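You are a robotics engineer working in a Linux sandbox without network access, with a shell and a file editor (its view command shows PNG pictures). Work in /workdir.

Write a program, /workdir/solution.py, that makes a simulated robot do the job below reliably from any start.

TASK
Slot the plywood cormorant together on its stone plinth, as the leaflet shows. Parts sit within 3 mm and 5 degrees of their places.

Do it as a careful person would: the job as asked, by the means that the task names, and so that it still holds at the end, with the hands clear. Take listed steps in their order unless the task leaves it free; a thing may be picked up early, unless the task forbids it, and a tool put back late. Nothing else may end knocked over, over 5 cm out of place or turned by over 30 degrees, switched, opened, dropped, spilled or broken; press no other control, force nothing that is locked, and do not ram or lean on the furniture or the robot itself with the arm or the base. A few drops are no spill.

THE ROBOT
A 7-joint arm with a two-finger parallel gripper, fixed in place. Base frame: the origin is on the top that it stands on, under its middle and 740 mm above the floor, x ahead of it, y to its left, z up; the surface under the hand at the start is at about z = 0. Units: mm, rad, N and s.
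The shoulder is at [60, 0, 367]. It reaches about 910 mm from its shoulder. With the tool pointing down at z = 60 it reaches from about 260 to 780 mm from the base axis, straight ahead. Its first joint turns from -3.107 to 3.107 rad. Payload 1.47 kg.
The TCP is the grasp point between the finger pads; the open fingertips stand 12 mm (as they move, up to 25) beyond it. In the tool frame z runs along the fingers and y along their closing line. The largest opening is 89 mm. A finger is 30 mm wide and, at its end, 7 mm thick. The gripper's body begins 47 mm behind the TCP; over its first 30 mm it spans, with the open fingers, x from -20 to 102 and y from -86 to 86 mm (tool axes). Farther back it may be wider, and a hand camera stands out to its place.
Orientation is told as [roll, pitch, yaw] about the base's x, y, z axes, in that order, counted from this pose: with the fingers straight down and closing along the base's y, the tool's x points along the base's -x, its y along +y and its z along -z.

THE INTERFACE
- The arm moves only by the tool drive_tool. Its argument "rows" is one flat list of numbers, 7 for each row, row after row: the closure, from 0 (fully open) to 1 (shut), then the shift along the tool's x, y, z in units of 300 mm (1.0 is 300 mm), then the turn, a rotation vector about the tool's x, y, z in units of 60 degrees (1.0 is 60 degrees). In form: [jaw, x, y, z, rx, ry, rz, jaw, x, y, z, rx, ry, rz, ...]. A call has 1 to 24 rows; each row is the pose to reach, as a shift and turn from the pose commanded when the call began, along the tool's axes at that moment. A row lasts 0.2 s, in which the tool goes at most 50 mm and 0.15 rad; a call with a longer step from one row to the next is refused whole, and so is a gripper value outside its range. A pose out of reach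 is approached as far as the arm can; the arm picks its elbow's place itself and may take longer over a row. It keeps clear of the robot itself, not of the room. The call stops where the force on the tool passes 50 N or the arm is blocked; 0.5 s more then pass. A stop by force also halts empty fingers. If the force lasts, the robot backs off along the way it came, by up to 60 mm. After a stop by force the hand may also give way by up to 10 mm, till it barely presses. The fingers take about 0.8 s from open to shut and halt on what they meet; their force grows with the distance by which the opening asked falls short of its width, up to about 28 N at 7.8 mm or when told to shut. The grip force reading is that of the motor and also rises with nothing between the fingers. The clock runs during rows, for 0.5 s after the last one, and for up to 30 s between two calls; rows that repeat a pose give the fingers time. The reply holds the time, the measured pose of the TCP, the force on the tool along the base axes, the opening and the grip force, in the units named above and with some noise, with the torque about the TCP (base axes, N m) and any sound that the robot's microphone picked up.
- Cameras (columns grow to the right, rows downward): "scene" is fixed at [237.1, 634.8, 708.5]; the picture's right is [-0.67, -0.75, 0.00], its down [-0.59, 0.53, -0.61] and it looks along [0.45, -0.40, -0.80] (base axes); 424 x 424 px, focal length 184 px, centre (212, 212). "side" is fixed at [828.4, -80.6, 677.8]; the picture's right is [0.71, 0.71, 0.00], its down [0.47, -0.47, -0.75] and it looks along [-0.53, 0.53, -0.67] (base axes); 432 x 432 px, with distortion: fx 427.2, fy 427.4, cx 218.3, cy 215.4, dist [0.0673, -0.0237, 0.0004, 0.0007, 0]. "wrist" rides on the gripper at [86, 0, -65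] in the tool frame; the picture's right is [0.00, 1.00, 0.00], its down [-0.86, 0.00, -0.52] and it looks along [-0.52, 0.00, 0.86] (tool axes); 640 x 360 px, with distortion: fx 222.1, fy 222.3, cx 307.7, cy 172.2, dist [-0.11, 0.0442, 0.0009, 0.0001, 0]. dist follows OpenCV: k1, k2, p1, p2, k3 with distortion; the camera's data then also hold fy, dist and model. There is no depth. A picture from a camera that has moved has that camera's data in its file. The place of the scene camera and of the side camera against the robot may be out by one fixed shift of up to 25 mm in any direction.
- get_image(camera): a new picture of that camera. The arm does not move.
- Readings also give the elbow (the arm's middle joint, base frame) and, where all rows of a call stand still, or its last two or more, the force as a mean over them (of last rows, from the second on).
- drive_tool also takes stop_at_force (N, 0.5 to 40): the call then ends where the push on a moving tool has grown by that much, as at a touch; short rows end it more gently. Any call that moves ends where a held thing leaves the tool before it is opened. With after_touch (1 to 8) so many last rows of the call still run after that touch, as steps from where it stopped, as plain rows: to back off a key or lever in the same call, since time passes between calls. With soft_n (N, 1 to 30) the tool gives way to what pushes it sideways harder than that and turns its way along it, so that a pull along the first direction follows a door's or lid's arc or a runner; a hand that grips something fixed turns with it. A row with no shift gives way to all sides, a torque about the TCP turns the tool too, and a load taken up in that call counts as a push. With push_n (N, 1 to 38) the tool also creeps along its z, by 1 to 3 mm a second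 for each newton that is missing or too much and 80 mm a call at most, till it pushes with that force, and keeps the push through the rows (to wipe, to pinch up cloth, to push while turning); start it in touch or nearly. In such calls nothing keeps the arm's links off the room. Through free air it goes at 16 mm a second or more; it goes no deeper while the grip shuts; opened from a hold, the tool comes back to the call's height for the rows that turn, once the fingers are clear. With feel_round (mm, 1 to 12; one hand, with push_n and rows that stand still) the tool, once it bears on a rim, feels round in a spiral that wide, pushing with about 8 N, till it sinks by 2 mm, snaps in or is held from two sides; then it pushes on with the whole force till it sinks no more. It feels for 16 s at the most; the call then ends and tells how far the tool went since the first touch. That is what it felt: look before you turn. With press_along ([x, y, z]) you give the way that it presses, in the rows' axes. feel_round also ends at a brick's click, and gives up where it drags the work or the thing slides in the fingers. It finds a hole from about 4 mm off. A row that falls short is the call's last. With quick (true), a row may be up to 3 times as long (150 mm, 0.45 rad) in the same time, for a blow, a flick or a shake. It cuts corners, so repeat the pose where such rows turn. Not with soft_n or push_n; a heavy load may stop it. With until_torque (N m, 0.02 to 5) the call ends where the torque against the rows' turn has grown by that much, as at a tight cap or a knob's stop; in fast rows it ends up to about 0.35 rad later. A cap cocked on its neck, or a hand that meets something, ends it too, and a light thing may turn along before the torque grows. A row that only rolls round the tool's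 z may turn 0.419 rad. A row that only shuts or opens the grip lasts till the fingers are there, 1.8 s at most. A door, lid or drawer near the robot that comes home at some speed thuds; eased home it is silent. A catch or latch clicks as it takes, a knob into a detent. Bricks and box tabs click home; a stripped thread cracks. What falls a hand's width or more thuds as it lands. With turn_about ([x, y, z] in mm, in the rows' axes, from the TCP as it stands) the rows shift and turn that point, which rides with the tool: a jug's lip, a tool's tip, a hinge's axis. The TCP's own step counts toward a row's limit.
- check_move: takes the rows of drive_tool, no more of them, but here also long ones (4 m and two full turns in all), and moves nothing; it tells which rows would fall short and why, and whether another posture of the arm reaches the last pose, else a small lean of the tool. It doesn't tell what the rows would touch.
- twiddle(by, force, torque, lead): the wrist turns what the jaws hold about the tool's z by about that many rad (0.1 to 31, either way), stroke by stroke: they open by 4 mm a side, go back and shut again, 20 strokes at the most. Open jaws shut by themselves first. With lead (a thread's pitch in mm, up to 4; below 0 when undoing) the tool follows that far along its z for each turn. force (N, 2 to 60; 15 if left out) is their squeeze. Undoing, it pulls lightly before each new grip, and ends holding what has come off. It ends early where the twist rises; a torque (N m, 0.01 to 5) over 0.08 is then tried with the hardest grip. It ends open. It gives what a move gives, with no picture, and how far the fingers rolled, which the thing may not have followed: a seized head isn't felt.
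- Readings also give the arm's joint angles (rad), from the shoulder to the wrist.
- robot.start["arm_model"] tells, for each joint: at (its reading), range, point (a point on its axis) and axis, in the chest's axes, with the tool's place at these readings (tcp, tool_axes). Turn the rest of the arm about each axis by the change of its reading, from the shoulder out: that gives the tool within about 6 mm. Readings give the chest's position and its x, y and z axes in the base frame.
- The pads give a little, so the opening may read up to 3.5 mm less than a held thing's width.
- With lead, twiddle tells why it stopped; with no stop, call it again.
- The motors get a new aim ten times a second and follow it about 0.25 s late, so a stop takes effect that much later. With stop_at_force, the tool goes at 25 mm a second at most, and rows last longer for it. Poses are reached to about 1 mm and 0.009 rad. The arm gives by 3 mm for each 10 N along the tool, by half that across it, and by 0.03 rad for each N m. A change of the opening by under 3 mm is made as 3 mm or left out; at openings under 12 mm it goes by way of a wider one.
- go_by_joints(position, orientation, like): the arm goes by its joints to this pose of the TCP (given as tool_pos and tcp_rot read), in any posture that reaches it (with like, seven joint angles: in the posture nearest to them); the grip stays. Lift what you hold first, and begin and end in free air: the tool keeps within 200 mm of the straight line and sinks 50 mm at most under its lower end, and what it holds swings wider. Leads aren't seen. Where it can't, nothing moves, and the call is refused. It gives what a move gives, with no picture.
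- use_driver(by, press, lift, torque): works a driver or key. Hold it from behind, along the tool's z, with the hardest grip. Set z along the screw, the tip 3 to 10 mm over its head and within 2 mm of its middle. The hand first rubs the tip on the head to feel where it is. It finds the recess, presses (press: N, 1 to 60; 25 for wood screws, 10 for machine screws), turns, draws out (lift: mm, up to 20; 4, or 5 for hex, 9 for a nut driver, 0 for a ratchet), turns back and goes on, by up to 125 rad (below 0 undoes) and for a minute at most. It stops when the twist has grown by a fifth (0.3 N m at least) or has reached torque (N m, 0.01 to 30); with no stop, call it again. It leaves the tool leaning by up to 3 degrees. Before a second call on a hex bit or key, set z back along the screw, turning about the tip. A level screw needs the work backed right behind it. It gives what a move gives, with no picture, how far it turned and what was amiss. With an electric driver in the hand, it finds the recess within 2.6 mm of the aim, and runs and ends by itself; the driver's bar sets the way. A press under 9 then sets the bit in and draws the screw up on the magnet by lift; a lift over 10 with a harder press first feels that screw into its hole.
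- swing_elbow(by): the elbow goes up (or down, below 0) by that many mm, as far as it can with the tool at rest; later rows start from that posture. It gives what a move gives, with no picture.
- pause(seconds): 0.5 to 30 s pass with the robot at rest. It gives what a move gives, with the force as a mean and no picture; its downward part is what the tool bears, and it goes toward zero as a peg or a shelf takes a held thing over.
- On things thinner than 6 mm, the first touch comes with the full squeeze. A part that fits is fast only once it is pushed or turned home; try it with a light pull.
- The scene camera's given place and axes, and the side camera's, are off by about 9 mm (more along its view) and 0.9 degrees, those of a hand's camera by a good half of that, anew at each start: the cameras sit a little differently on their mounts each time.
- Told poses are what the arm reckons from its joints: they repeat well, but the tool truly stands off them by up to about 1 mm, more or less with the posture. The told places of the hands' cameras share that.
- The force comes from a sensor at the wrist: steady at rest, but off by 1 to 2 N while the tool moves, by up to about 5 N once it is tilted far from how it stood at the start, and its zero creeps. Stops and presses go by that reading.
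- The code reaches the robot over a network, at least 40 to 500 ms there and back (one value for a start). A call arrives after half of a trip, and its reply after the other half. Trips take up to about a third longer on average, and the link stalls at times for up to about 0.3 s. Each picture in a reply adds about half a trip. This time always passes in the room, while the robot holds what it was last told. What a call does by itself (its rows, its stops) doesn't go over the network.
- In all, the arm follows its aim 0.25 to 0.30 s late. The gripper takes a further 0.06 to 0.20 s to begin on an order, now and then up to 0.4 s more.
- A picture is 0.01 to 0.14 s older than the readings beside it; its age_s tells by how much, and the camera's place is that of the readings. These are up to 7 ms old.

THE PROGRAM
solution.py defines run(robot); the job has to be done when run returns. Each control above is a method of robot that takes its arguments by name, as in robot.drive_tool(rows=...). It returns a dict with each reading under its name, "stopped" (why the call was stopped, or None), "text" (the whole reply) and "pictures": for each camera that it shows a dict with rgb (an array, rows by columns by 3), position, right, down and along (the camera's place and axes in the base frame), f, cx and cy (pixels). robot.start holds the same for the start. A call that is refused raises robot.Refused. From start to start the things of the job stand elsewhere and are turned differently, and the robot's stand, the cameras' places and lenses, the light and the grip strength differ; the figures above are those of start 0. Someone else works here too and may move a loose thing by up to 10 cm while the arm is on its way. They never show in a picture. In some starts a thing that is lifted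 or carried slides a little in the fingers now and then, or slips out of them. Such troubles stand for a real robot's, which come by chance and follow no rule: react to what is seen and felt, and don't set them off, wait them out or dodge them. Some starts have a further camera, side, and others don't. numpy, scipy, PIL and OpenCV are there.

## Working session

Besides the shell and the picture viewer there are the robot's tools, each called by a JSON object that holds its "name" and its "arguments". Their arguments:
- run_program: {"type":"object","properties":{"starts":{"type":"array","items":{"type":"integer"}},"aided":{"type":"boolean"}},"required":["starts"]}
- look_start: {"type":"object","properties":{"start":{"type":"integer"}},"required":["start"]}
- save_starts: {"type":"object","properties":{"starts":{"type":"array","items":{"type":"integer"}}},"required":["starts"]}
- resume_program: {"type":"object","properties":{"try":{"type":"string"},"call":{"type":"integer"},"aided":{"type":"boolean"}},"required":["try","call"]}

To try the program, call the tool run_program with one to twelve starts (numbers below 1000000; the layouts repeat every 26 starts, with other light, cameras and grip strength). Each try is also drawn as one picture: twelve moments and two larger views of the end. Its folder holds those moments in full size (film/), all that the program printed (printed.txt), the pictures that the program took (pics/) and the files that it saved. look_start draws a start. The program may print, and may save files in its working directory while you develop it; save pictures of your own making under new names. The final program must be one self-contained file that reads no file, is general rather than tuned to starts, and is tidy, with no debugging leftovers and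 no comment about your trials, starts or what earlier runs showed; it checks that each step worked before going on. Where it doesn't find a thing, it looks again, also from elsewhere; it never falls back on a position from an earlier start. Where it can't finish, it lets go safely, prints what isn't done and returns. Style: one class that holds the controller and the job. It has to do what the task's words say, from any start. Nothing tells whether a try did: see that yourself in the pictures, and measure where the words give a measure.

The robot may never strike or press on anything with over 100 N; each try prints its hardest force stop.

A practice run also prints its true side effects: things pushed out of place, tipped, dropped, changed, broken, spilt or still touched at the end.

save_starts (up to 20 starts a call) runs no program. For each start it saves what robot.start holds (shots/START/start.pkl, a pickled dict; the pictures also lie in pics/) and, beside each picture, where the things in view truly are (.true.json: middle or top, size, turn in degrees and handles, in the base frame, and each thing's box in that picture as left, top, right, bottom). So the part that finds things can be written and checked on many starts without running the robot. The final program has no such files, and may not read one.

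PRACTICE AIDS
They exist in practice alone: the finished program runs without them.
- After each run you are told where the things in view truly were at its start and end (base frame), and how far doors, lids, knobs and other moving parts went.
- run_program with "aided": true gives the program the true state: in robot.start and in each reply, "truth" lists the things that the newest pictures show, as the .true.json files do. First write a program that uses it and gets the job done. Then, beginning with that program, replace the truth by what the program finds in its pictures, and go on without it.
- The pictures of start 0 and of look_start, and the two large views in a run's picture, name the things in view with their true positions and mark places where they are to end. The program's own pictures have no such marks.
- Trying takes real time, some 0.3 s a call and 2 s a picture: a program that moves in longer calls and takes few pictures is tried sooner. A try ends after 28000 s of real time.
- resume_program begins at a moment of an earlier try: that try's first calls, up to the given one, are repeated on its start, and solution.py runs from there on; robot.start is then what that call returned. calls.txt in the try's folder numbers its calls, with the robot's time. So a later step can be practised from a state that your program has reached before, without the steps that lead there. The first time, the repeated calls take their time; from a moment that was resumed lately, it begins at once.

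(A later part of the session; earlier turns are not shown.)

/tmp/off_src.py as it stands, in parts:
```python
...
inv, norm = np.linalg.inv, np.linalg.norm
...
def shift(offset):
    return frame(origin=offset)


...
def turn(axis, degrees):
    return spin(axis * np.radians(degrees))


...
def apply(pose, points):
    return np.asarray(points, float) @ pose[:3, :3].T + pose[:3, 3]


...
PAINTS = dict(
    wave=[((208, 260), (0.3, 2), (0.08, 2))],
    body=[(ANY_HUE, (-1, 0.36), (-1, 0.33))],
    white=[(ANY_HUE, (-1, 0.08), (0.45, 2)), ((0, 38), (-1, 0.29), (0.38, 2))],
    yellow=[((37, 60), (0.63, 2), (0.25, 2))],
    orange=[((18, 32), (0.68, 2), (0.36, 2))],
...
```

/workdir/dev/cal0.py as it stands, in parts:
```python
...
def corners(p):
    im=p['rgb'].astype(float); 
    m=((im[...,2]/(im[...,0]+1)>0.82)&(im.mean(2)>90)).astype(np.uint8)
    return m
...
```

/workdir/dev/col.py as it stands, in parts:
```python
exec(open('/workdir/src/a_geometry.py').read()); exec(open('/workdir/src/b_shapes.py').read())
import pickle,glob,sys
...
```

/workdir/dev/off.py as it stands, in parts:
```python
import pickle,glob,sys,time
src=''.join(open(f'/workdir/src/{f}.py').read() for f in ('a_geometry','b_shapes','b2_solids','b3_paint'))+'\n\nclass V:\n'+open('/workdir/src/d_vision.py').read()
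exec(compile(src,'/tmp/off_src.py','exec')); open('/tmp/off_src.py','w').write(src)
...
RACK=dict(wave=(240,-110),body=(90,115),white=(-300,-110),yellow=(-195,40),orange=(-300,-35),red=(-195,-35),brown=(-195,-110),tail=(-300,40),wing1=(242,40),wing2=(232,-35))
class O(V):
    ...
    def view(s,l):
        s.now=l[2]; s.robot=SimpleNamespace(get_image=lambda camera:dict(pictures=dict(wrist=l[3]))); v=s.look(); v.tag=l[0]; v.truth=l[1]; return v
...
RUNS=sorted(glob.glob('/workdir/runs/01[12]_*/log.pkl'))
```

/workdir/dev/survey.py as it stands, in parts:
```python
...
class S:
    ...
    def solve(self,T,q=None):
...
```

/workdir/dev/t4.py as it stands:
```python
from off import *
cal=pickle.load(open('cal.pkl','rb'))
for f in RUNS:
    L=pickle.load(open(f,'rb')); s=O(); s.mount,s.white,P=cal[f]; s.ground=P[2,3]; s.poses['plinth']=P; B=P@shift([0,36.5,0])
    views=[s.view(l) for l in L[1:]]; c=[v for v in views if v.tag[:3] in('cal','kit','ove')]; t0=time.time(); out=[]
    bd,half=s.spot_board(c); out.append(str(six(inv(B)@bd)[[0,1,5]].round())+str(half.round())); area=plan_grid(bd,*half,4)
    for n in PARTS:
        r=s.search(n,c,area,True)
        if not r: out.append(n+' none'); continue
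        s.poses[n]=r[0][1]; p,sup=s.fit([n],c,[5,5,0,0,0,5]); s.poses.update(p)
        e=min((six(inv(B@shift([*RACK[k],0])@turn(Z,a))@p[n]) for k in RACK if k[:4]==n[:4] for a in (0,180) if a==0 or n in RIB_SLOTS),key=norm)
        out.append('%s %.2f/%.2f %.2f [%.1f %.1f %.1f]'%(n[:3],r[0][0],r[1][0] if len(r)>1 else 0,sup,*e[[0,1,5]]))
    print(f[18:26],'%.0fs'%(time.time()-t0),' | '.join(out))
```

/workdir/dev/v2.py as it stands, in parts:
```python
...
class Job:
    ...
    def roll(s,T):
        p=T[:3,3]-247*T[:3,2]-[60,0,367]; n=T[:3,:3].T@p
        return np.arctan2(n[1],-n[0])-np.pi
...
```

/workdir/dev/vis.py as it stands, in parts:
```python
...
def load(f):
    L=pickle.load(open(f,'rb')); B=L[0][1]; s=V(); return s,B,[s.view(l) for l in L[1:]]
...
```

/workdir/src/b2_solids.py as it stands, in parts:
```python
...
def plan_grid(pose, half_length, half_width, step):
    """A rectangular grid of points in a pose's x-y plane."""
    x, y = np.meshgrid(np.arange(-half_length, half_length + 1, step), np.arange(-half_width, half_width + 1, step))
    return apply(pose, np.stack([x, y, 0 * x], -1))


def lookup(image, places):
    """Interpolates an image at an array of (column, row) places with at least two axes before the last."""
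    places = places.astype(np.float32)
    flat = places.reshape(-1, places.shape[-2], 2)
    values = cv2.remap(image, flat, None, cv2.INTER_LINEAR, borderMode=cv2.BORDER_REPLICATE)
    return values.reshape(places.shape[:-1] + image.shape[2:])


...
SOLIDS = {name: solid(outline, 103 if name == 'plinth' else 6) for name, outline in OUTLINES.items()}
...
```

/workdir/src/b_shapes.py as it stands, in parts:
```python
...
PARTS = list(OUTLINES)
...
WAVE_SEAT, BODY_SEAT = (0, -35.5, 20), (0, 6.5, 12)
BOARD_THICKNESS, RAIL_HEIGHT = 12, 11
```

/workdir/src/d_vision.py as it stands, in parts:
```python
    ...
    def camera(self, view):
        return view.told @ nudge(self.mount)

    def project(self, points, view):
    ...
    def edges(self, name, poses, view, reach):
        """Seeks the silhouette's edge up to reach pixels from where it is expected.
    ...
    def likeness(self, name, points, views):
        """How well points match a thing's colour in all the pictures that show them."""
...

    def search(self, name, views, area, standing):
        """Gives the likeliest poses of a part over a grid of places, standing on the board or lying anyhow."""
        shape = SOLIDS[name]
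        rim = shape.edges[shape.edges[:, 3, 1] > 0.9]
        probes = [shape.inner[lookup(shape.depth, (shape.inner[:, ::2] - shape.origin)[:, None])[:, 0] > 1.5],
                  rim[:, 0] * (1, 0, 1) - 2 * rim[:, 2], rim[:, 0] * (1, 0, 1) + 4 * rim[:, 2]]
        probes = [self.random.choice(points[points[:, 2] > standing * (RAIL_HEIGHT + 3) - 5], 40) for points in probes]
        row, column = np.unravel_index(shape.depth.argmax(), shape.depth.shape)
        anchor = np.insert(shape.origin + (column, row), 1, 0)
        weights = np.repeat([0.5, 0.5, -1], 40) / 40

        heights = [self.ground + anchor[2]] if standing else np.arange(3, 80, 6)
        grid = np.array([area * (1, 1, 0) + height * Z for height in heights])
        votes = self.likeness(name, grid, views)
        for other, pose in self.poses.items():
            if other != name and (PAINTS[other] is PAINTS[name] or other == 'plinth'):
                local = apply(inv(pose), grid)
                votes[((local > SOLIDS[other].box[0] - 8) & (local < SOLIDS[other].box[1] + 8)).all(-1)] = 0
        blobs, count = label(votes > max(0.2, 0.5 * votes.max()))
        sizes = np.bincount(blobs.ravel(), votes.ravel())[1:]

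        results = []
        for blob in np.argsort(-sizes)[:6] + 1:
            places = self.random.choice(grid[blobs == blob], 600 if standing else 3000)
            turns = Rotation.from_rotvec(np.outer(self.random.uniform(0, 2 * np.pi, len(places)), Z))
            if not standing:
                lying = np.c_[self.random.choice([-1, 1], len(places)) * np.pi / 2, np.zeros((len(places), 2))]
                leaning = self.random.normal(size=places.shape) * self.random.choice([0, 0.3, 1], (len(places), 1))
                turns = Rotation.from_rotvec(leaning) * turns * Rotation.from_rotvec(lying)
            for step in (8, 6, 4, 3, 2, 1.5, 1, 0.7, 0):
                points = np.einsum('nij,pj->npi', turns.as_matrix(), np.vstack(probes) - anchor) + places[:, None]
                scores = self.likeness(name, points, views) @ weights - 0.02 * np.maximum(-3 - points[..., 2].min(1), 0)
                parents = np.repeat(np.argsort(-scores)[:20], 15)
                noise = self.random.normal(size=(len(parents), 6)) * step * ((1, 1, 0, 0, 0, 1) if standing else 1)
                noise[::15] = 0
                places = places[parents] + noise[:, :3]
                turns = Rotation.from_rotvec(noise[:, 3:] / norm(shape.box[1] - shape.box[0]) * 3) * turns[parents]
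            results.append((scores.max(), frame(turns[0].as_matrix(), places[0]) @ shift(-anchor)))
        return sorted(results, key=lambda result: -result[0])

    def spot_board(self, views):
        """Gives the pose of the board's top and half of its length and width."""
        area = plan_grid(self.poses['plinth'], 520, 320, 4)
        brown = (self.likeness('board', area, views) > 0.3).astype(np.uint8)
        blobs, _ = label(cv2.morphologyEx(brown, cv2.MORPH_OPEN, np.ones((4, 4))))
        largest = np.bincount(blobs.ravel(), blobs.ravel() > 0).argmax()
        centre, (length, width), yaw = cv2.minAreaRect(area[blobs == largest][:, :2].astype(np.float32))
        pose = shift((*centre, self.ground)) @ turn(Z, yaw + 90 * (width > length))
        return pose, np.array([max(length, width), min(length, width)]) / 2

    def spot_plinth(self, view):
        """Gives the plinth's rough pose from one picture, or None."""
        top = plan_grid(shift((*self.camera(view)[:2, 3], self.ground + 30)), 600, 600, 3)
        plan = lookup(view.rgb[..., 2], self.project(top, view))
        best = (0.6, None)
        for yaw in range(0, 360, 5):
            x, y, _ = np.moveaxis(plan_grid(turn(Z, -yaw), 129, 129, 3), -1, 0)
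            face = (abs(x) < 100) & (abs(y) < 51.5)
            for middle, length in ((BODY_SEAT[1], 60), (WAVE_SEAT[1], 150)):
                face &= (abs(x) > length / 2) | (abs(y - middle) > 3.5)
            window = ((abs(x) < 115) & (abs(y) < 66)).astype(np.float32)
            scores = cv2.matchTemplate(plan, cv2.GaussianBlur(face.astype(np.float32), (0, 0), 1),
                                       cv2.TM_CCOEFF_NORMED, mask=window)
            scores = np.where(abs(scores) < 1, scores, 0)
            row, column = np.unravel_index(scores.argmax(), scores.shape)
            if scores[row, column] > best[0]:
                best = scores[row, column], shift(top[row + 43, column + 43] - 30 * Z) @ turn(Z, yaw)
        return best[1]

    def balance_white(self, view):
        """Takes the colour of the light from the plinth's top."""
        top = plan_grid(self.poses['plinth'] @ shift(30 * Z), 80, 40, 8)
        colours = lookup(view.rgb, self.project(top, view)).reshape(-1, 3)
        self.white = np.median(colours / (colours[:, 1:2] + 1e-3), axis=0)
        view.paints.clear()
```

View /workdir/tmp/a.png

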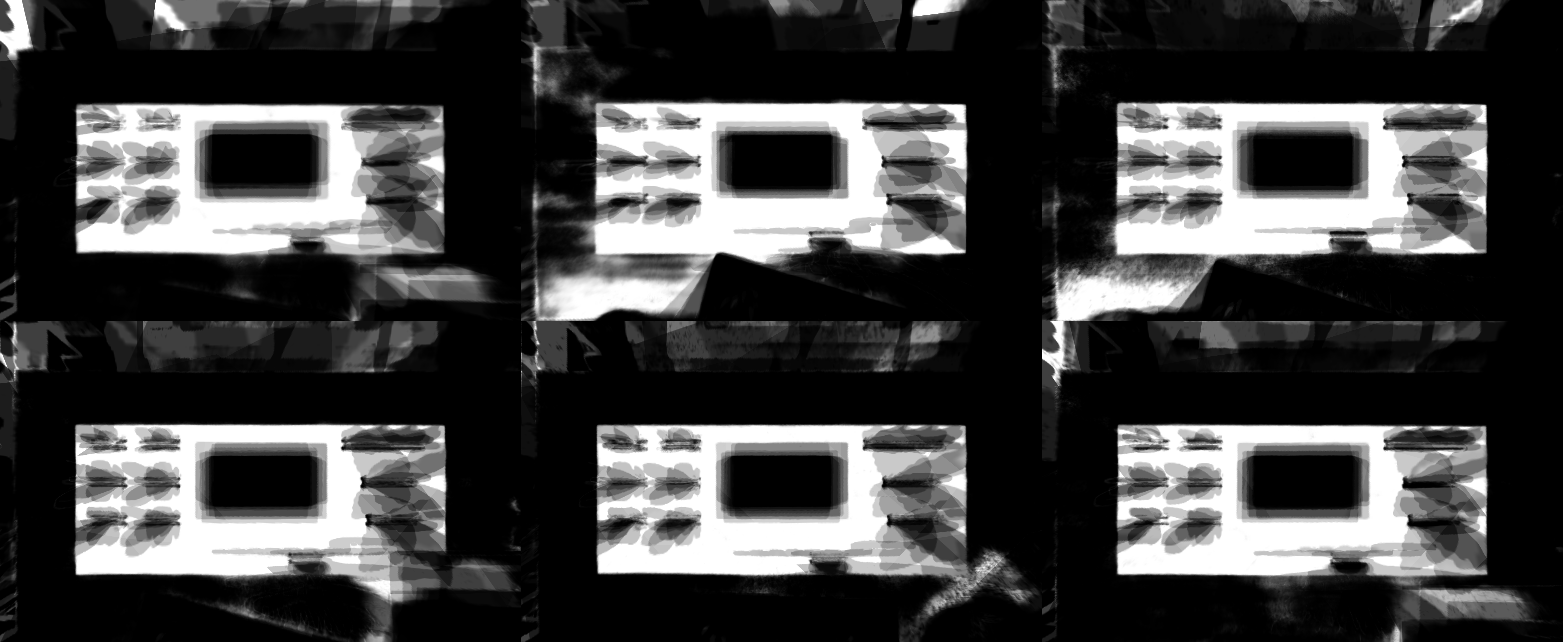

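```bash
cd /workdir && python - <<'E'
s=open('src/d_vision.py').read()
a=s.index("    def spot_board(self"); b=s.index("    def balance_white")
s=s[:a]+'''    def spot_plinth(self, view):
        """Gives the plinth's rough pose from one picture, or None."""
        def pattern(x, y):
            face = (abs(x) < 100) & (abs(y) < 51.5)
            for middle, length in ((BODY_SEAT[1], 60), (WAVE_SEAT[1], 150)):
                face &= (abs(x) > length / 2) | (abs(y - middle) > 3.5)
            return face, (abs(x) < 115) & (abs(y) < 66)

        top = plan_grid(shift((*self.camera(view)[:2, 3], self.ground + 30)), 600, 600, 3)
        score, pose = match_plan(lookup(view.rgb[..., 2], self.project(top, view)), top, pattern, 43, range(0, 360, 5))
        return shift(-30 * Z) @ pose if score > 0.6 else None

    def spot_board(self, views):
        """Gives the pose of the middle of the board's top."""
        def pattern(x, y):
            beyond = np.maximum(abs(x) - BOARD[0], abs(y) - BOARD[1])
            return beyond < 0, abs(beyond) < 30

        top = plan_grid(shift(self.poses['plinth'][:3, 3]), 640, 640, 5)
        return match_plan(self.likeness('board', top, views), top, pattern, 88, range(180))[1]

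'''+s[b:]
a=s.index("        for other, pose in self.poses.items():\n            if other != name and"); b=s.index("        blobs, count")
s=s[:a]+s[b:]
s=s.replace("votes = self.likeness(name, grid, views)\n","votes = self.likeness(name, grid, views) * self.vacant(name, grid)\n")
s=s.replace("scores = self.likeness(name, points, views) @ weights - 0.02 * np.maximum(-3 - points[..., 2].min(1), 0)","sunk = np.maximum(-3 - points[..., 2].min(1), 0)\n                scores = self.likeness(name, points, views) @ weights * self.vacant(name, places) - 0.02 * sunk")
s=s.replace("    def search(self",'''    def vacant(self, name, points):
        """Which points are not taken up by the plinth or by the named part's twin."""
        vacant = np.ones(points.shape[:-1], bool)
        for other, pose in self.poses.items():
            if other != name and (PAINTS[other] is PAINTS[name] or other == 'plinth'):
                local, box = apply(inv(pose), points), SOLIDS[other].box + [[-2], [2]]
                vacant &= ((local < box[0]) | (local > box[1])).any(-1)
        return vacant

    def search(self''').replace("blobs, count = label","blobs, _ = label").replace("SOLIDS[other].box + [[-2], [2]]","SOLIDS[other].box + np.outer((-1, 1), (2, 12, 2))")
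open('src/d_vision.py','w').write(s)
s=open('src/b2_solids.py').read()
s=s.replace("def lookup(",'''def match_plan(plan, grid, pattern, radius, yaws):
    """Finds a pattern in a plan view over a square grid. Gives the correlation and the pattern's pose.

    pattern(x, y) tells where it is bright and where it counts; radius is its size in cells of the grid.
    """
    step, best = norm(grid[0, 1] - grid[0, 0]), (-1, None)
    for yaw in yaws:
        x, y, _ = np.moveaxis(plan_grid(turn(Z, -yaw), radius * step, radius * step, step), -1, 0)
        bright, counts = (np.float32(layer) for layer in pattern(x, y))
        scores = cv2.matchTemplate(np.float32(plan), cv2.GaussianBlur(bright, (0, 0), 1), cv2.TM_CCOEFF_NORMED,
                                   mask=counts)
        scores = np.where(abs(scores) < 1, scores, 0)
        row, column = np.unravel_index(scores.argmax(), scores.shape)
        if scores[row, column] > best[0]:
            best = scores[row, column], shift(grid[row + radius, column + radius]) @ turn(Z, yaw)
    return best


def lookup(''')
open('src/b2_solids.py','w').write(s)
s=open('src/b_shapes.py').read()
s=s.replace("BOARD_THICKNESS, RAIL_HEIGHT = 12, 11","BOARD, RAIL_HEIGHT = (370, 150, 12), 11")
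open('src/b_shapes.py','w').write(s)
s=open('dev/t4.py').read()
s=s.replace("bd,half=s.spot_board(c)","bd=s.spot_board(c)").replace("+str(half.round())","").replace("*half,4","*BOARD[:2],4").replace("out.append('%s %.2f/%.2f %.2f [%.1f %.1f %.1f]'%(n[:3],r[0][0],r[1][0] if len(r)>1 else 0,sup,*e[[0,1,5]]))","out.append('%s %.2f %.2f %.0f'%(n[:3],r[0][0],sup,norm(e[:2])))\n    out.append('%.0f'%norm(s.poses['wing1'][:3,3]-s.poses['wing2'][:3,3]))")
open('dev/t4.py','w').write(s)
E
cat > dev/t6.py <<'E'
from off import *
import collections
cal=pickle.load(open('cal.pkl','rb')); R=collections.defaultdict(list)
for f in RUNS:
    L=pickle.load(open(f,'rb')); s=O(); s.mount,s.white,P=cal[f]; s.ground=P[2,3]; s.poses['plinth']=P; B=P@shift([0,36.5,0])
    for n in PARTS: s.poses[n]=B@shift([*RACK[n],0])
    for l in L[2:]:
        v=s.view(l)
        for n in PARTS:
            T=s.poses[n]
            if norm(s.camera(v)[:3,3]-T[:3,3])>330: continue
            p,m,nr,_=s.edges(n,s.poses,v,3)
            if len(p)<3: continue
            a=s.project(apply(T,p),v); J=np.stack([((s.project(apply(T,p+d),v)-a)*nr).sum(1) for d in (X,Z)],1)
            R[n.rstrip('12')].append(np.c_[p[:,::2],J,((m-a)*nr).sum(1)])
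for n,D in R.items():
    D=np.vstack(D); C=SOLIDS[n if n!='wing' else 'wing1'].corners[:,::2]; N=len(C); S=np.roll(C,-1,0)-C
    t=np.clip(np.einsum('nkj,kj->nk',D[:,None,:2]-C,S)/(S*S).sum(1),0,1); d=norm(D[:,None,:2]-C-t[...,None]*S,axis=2); k=d.argmin(1); t=t[np.arange(len(k)),k]
    A=np.zeros((len(D),N,2)); i=np.arange(len(D)); A[i,k]=(1-t)[:,None]*D[:,2:4]; A[i,(k+1)%N]+=t[:,None]*D[:,2:4]; A=A.reshape(len(D),-1); w=np.ones(len(D))
    for _ in range(6):
        x=np.linalg.solve(A.T@(A*w[:,None])+2*np.eye(2*N),A.T@(w*D[:,4])); r=D[:,4]-A@x; w=1/(1+(r/.5)**2)
    x=x.reshape(N,2); print(n,len(D),'med',np.median(abs(D[:,4])).round(2),np.median(abs(r)).round(2),'mean',np.median(D[:,4]).round(2),' '.join('(%.4g,%.4g%s)'%(*c.round(1),':%+.1f,%+.1f'%tuple(e)) for c,e in zip(C,x) if norm(e)>.55))
E
cd dev && python t4.py; python t6.py
```

```text
start3/l 12s [  -0.   -2. -180.] | wav 0.67 0.73 0 | bod 0.59 0.67 0 | whi 0.44 0.53 1 | yel 0.46 0.66 0 | ora 0.33 0.63 0 | red 0.49 0.65 0 | bro 0.43 0.63 1 | tai 0.75 0.82 1 | win 0.61 0.49 0 | win 0.47 0.50 1 | 76
start8/l 9s [-0. -2.  0.] | wav 0.60 0.92 1 | bod 0.62 0.73 0 | whi 0.43 0.73 1 | yel 0.61 0.73 0 | ora 0.30 0.70 1 | red 0.35 0.71 0 | bro 0.41 0.71 0 | tai 0.63 0.72 0 | win 0.66 0.70 0 | win 0.48 0.62 1 | 76
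start0/l 10s [-0. -2.  0.] | wav 0.58 0.81 1 | bod 0.56 0.66 0 | whi 0.51 0.76 1 | yel 0.59 0.77 0 | ora 0.43 0.64 1 | red 0.46 0.72 0 | bro 0.40 0.66 0 | tai 0.63 0.72 0 | win 0.69 0.65 1 | win 0.61 0.64 1 | 76
start11/ 8s [ 0. -2. -1.] | wav 0.73 0.89 1 | bod 0.50 0.63 1 | whi 0.58 0.76 0 | yel 0.56 0.73 0 | ora 0.54 0.69 0 | red 0.53 0.78 0 | bro 0.51 0.74 0 | tai 0.67 0.83 0 | win 0.74 0.65 1 | win 0.70 0.72 1 | 76
start15/ 7s [ 0. -1. -0.] | wav 0.57 0.86 1 | bod 0.75 0.74 0 | whi 0.49 0.75 0 | yel 0.61 0.74 0 | ora 0.53 0.65 0 | red 0.51 0.73 1 | bro 0.46 0.70 0 | tai 0.73 0.89 0 | win 0.74 0.76 1 | win 0.65 0.71 1 | 76
start17/ 8s [  -0.   -2. -180.] | wav 0.76 0.90 1 | bod 0.61 0.70 0 | whi 0.42 0.54 1 | yel 0.61 0.72 1 | ora 0.37 0.66 1 | red 0.45 0.81 0 | bro 0.59 0.69 1 | tai 0.63 0.87 1 | win 0.64 0.69 1 | win 0.60 0.65 1 | 76
start21/ 8s [-0. -2.  0.] | wav 0.56 0.77 1 | bod 0.68 0.73 0 | whi 0.57 0.76 0 | yel 0.55 0.75 0 | ora 0.29 0.59 1 | red 0.34 0.68 0 | bro 0.45 0.69 0 | tai 0.65 0.79 1 | win 0.68 0.67 1 | win 0.64 0.68 1 | 75
start5/l 7s [-0. -2.  0.] | wav 0.71 0.90 0 | bod 0.65 0.75 0 | whi 0.56 0.81 1 | yel 0.60 0.78 0 | ora 0.48 0.71 0 | red 0.47 0.69 0 | bro 0.53 0.70 0 | tai 0.64 0.84 0 | win 0.71 0.73 0 | win 0.52 0.66 1 | 75
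start6/l 9s [-0. -2.  0.] | wav 0.57 0.82 1 | bod 0.60 0.73 0 | whi 0.61 0.81 1 | yel 0.62 0.74 1 | ora 0.32 0.60 1 | red 0.37 0.70 0 | bro 0.46 0.66 0 | tai 0.64 0.79 1 | win 0.69 0.73 0 | win 0.62 0.70 1 | 76
start9/l 9s [ 0. -2. -0.] | wav 0.60 0.81 1 | bod 0.62 0.73 0 | whi 0.33 0.53 1 | yel 0.50 0.77 0 | ora 0.35 0.66 0 | red 0.26 0.62 0 | bro 0.36 0.59 0 | tai 0.59 0.76 0 | win 0.51 0.68 1 | win 0.33 0.49 1 | 75
wave 983 med 0.27 0.26 mean 0.07 (-42,29:+0.4,+0.5)
brown 664 med 0.76 0.58 mean 0.42 (3.2,16.5:+0.1,+0.6) (12.9,33.1:+0.6,+0.8) (10,34.8:+0.4,+1.0) (6.8,36:+0.4,+1.2) (3.5,36.7:+0.2,+1.2) (0,37:+0.0,+1.2) (-3.5,36.7:-0.2,+1.1) (-6.8,36:-0.3,+1.0) (-10,34.8:-0.3,+0.7) (-12.9,33.1:-0.3,+0.5) (-3.2,16.5:+0.0,+0.6)
white 678 med 0.83 0.64 mean 0.62 (22.9,23:+0.6,+0.0) (19.4,33.1:+0.6,+0.4) (17,36:+0.7,+0.7) (14.2,38.4:+0.6,+0.8) (11,40.4:+0.5,+0.9) (7.5,41.8:+0.3,+0.7) (3.8,42.7:+0.1,+0.7) (0,43:-0.0,+1.0) (-3.8,42.7:-0.1,+0.8) (-7.5,41.8:-0.2,+0.7) (-11,40.4:-0.2,+0.5)
yellow 1320 med 0.8 0.54 mean 0.08 (3.2,24:-0.5,-0.3) (24.8,11.4:+0.5,-0.3) (27.3,15.3:+0.7,-0.4) (29.9,28.4:-0.6,-0.1) (28.9,32.8:-0.6,-0.2) (27.2,37:-0.6,-0.3) (24.6,40.9:-0.4,-0.4) (21.2,44.4:+0.4,-0.8) (-12,49.5:-0.7,+0.4) (-14.8,44:-0.5,+0.6) (-21.2,44.4:-0.6,-0.8) (-24.6,40.9:+0.5,-0.4) (-29,19.5:-0.8,-0.3) (-27.3,15.3:-1.1,-0.6) (-24.8,11.4:-0.7,-0.5)
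orange 1352 med 0.82 0.73 mean -0.11 (30.5,17.3:+0.7,-0.2) (28.8,41.7:-0.5,-0.3) (21.2,49.4:+0.8,-0.7) (-12,53.5:-0.6,+0.6) (-21.2,49.4:-0.3,-0.6) (-28.8,41.7:+0.5,-0.4)
red 961 med 0.75 0.69 mean -0.05 (28.9,31.6:-0.7,-0.2) (27.2,35.6:-0.7,-0.4) (24.6,39.3:-0.6,-0.5) (12,47.5:+0.6,+0.6) (-12,47.5:-0.5,+0.3) (-14.8,42:-0.4,+0.4)
tail 1023 med 0.54 0.5 mean -0.08 
wing 1509 med 0.54 0.34 mean 0.11 (46,46:+1.3,-0.2) (10,79:-0.1,+0.7) (-52,92:+0.2,+0.7) (-52,76:+0.3,+0.8) (-37,66:+0.3,+0.5) (-33,51:+0.3,+0.6) (-43,43:+0.1,+0.9) (-29,36:+0.4,+0.7)
body 2616 med 0.45 0.3 mean -0.15 (30,25:-0.8,-1.7) (14,34:-0.4,-1.0) (14,51:-0.2,+0.5) (32,52.8:-0.1,+0.6) (113,160:+0.2,+0.8) (59,133:+1.0,-0.2) (64,110:+0.6,+0.1) (63,102.5:+0.6,-0.3) (42.8,100.5:-0.6,+0.1) (15.8,104:-0.5,+0.9) (-4.8,104.5:+0.5,+0.3) (-11.2,104.3:-0.6,+0.8) (-31.8,102.3:+1.2,+0.5) (-38.2,101:-0.8,+0.7) (-58.8,96:+0.9,-0.1) (-65.2,94.5:-0.5,-0.3) (-88.8,90:+0.8,-0.6) (-95.2,89:-0.6,-0.5) (-116,83:-0.5,+0.5) (-122,77.5:-0.7,+0.6) (-14,34:+0.4,-0.9) (-30,25:+1.0,-1.7)
```

```bash
cd /workdir && ls -la . src dev && cat src/a_geometry.py src/b_shapes.py
```

```text
.:
total 48
drwxr-xr-x  9 agent agent 4096 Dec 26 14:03 .
drwxr-xr-x 22 root  root  4096 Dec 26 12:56 ..
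drwxr-xr-x  2 agent agent 4096 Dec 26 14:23 dev
drwxr-xr-x  2 agent agent 4096 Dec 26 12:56 pics
drwxr-xr-x 25 agent agent 4096 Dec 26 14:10 runs
drwxr-xr-x 42 agent agent 4096 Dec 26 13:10 shots
-rw-r--r--  1 agent agent 9612 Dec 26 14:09 solution.py
drwxr-xr-x  2 agent agent 4096 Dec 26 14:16 src
drwxr-xr-x  3 agent agent 4096 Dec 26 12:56 start0
drwxr-xr-x  2 agent agent 4096 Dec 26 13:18 tmp

dev:
total 736
drwxr-xr-x 2 agent agent   4096 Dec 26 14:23 .
drwxr-xr-x 9 agent agent   4096 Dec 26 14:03 ..
-rw-r--r-- 1 agent agent   1857 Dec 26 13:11 base.py
-rw-r--r-- 1 agent agent   3330 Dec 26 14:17 cal.pkl
-rw-r--r-- 1 agent agent   1006 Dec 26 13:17 cal0.py
-rw-r--r-- 1 agent agent   2213 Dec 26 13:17 cal1.py
-rw-r--r-- 1 agent agent   1135 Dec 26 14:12 col.py
-rw-r--r-- 1 agent agent 623038 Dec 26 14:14 colours.pkl
-rw-r--r-- 1 agent agent    643 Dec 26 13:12 e1.py
-rw-r--r-- 1 agent agent   1456 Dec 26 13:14 e2.py
-rw-r--r-- 1 agent agent   1636 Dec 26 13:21 e3.py
-rw-r--r-- 1 agent agent   1138 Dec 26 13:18 faces.py
-rw-r--r-- 1 agent agent   1685 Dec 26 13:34 lib.py
-rw-r--r-- 1 agent agent   1547 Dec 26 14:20 off.py
-rw-r--r-- 1 agent agent    910 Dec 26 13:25 shapes.py
-rw-r--r-- 1 agent agent    664 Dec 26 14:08 sheet.py
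-rw-r--r-- 1 agent agent   5737 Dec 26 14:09 survey.py
-rw-r--r-- 1 agent agent    282 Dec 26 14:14 t1.py
-rw-r--r-- 1 agent agent   2030 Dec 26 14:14 t2.py
-rw-r--r-- 1 agent agent    699 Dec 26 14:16 t3.py
-rw-r--r-- 1 agent agent    959 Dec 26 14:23 t4.py
-rw-r--r-- 1 agent agent    395 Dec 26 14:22 t5.py
-rw-r--r-- 1 agent agent   1525 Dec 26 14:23 t6.py
-rw-r--r-- 1 agent agent  12187 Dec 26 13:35 v1.py
-rw-r--r-- 1 agent agent  12037 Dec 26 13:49 v2.py
-rw-r--r-- 1 agent agent   3403 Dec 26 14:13 vis.py
-rw-r--r-- 1 agent agent    240 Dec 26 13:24 x2.npy

src:
total 44
drwxr-xr-x 2 agent agent  4096 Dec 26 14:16 .
drwxr-xr-x 9 agent agent  4096 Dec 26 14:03 ..
-rw-r--r-- 1 agent agent  1522 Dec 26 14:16 a_geometry.py
-rw-r--r-- 1 agent agent  4566 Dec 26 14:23 b2_solids.py
-rw-r--r-- 1 agent agent   707 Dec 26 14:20 b3_paint.py
-rw-r--r-- 1 agent agent  2725 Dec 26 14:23 b_shapes.py
-rw-r--r-- 1 agent agent 12863 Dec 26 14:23 d_vision.py
"""Slots the plywood cormorant together on its stone plinth.

Lengths are in mm. Poses are 4 x 4 matrices in the base frame. A flat part has
x along its face, y through its thickness and z up from its lower edge.
"""
import itertools
from types import SimpleNamespace

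import cv2
import numpy as np
from scipy.ndimage import gaussian_filter1d, label
from scipy.optimize import least_squares
from scipy.spatial.transform import Rotation

X, Y, Z = np.eye(3)
inv, norm = np.linalg.inv, np.linalg.norm


def frame(rotation=np.eye(3), origin=(0, 0, 0)):
    pose = np.eye(4)
    pose[:3, :3], pose[:3, 3] = rotation, origin
    return pose


def shift(offset):
    return frame(origin=offset)


def spin(vector):
    return frame(cv2.Rodrigues(np.array(vector, float))[0])


def turn(axis, degrees):
    return spin(axis * np.radians(degrees))


def nudge(change):
    """A small move, given in mm along and degrees about x, y and z."""
    return shift(change[:3]) @ spin(np.radians(change[3:6]))


def rotation_vector(pose):
    return Rotation.from_matrix(pose[:3, :3]).as_rotvec()


def apply(pose, points):
    return np.asarray(points, float) @ pose[:3, :3].T + pose[:3, 3]


def unit(vectors):
    return vectors / (norm(vectors, axis=-1, keepdims=True) + 1e-9)


def soften(misses):
    """Shrinks large misses so that outliers barely count in a least-squares fit."""
    return np.sign(misses) * np.sqrt(np.log1p(misses ** 2))


def wrap(angle):
    return (angle + np.pi) % (2 * np.pi) - np.pi


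DOWN = turn(Y, 180)


def slot(x, first_mouth, last_mouth, root):
    return [(x + 3.25, first_mouth), (x + 3.25, root), (x - 3.25, root), (x - 3.25, last_mouth)]


def mirrored(half):
    return half + [(-x, z) for x, z in half[::-1] if x]


def rib(width, height, notched=False):
    def arc(first, last, count):
        return [(width / 2 * np.cos(t), height / 2 * (1 + np.sin(t))) for t in np.linspace(first, last, count)]

    half = [(3.25, height / 2 - 2)]
    if notched:
        half += arc(-np.arccos(6.5 / width), np.arccos(42.5 / width), 14)
        half += [(21.25, height / 2 + 6), (14.75, height / 2 + 6), (14.75, height - 8), (12, height - 2.5)]
        half += [(6, height - 0.6)]
    else:
        half += arc(-np.arccos(6.5 / width), np.pi / 2, 19)[:-1]
    return mirrored(half + [(0, height)])


# The kit, in the leaflet's order of assembly. Outlines run counterclockwise.
RIB_SLOTS = dict(white=46, yellow=19, orange=-8, red=-35, brown=-62, tail=-92)
WING = ([(-30, 0)] + [corner for x in (-17, 10, 37) for corner in slot(x, 0, 0, 14)[::-1]]
        + [(50, 0), (52, 21), (46, 46), (33, 65), (10, 79), (-24, 90), (-52, 92), (-39, 81), (-52, 76),
           (-37, 66), (-48, 60), (-33, 51), (-43, 43), (-29, 36), (-34, 28), (-30, 22)])
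OUTLINES = dict(
    wave=([(-75, 0), (75, 0)]
          + [(crest + x, z) for crest in (50, 0, -50)
             for x, z in ((25, 24), (16, 25), (8, 29), (0, 36), (-8, 29), (-16, 25))] + [(-75, 24)]),
    body=([(-30, 0), (30, 0), (30, 25), (14, 34), (14, 51), (32, 52.8), (45, 55.2), (58, 59.7), (70, 66.2),
           (79, 74), (85, 83), (87, 92), (86.5, 104), (83.5, 117), (79.5, 129), (78.5, 138), (82, 144.5),
           (92, 146.5), (110, 148.5), (124, 148.5), (130, 147), (131.5, 150), (127, 155), (113, 160), (96, 165),
           (84, 166.3), (74, 163.5), (66, 156), (60.5, 145), (59, 133), (62, 121), (64, 110), (63, 102.5), (57, 99)]
          + slot(46, 98.5, 100.5, 78) + slot(19, 103.5, 104, 78) + slot(-8, 104.5, 104.3, 78)
          + slot(-35, 102.3, 101, 78) + slot(-62, 96, 94.5, 78) + slot(-92, 90, 89, 78)
          + [(-106, 86.5), (-116, 83), (-122, 77.5), (-119, 72.5), (-108, 69), (-85, 65.3), (-60, 60.3),
             (-38, 54.5), (-14, 51), (-14, 34), (-30, 25)]),
    white=rib(46, 43),
    yellow=rib(60, 52, notched=True),
    orange=rib(66, 56, notched=True),
    red=rib(60, 50, notched=True),
    brown=rib(42, 37),
    tail=mirrored([(3.25, 16), (3.25, 0), (13, 0), (16, 17), (27, 38.5), (22, 48), (15.5, 52), (9, 47.5), (0, 49)]),
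    wing1=WING,
    wing2=WING,
)
PARTS = list(OUTLINES)
OUTLINES.update(plinth=[(-100, 0), (100, 0), (100, 30), (-100, 30)])
WAVE_SEAT, BODY_SEAT = (0, -35.5, 20), (0, 6.5, 12)
BOARD, RAIL_HEIGHT = (370, 150, 12), 11
```

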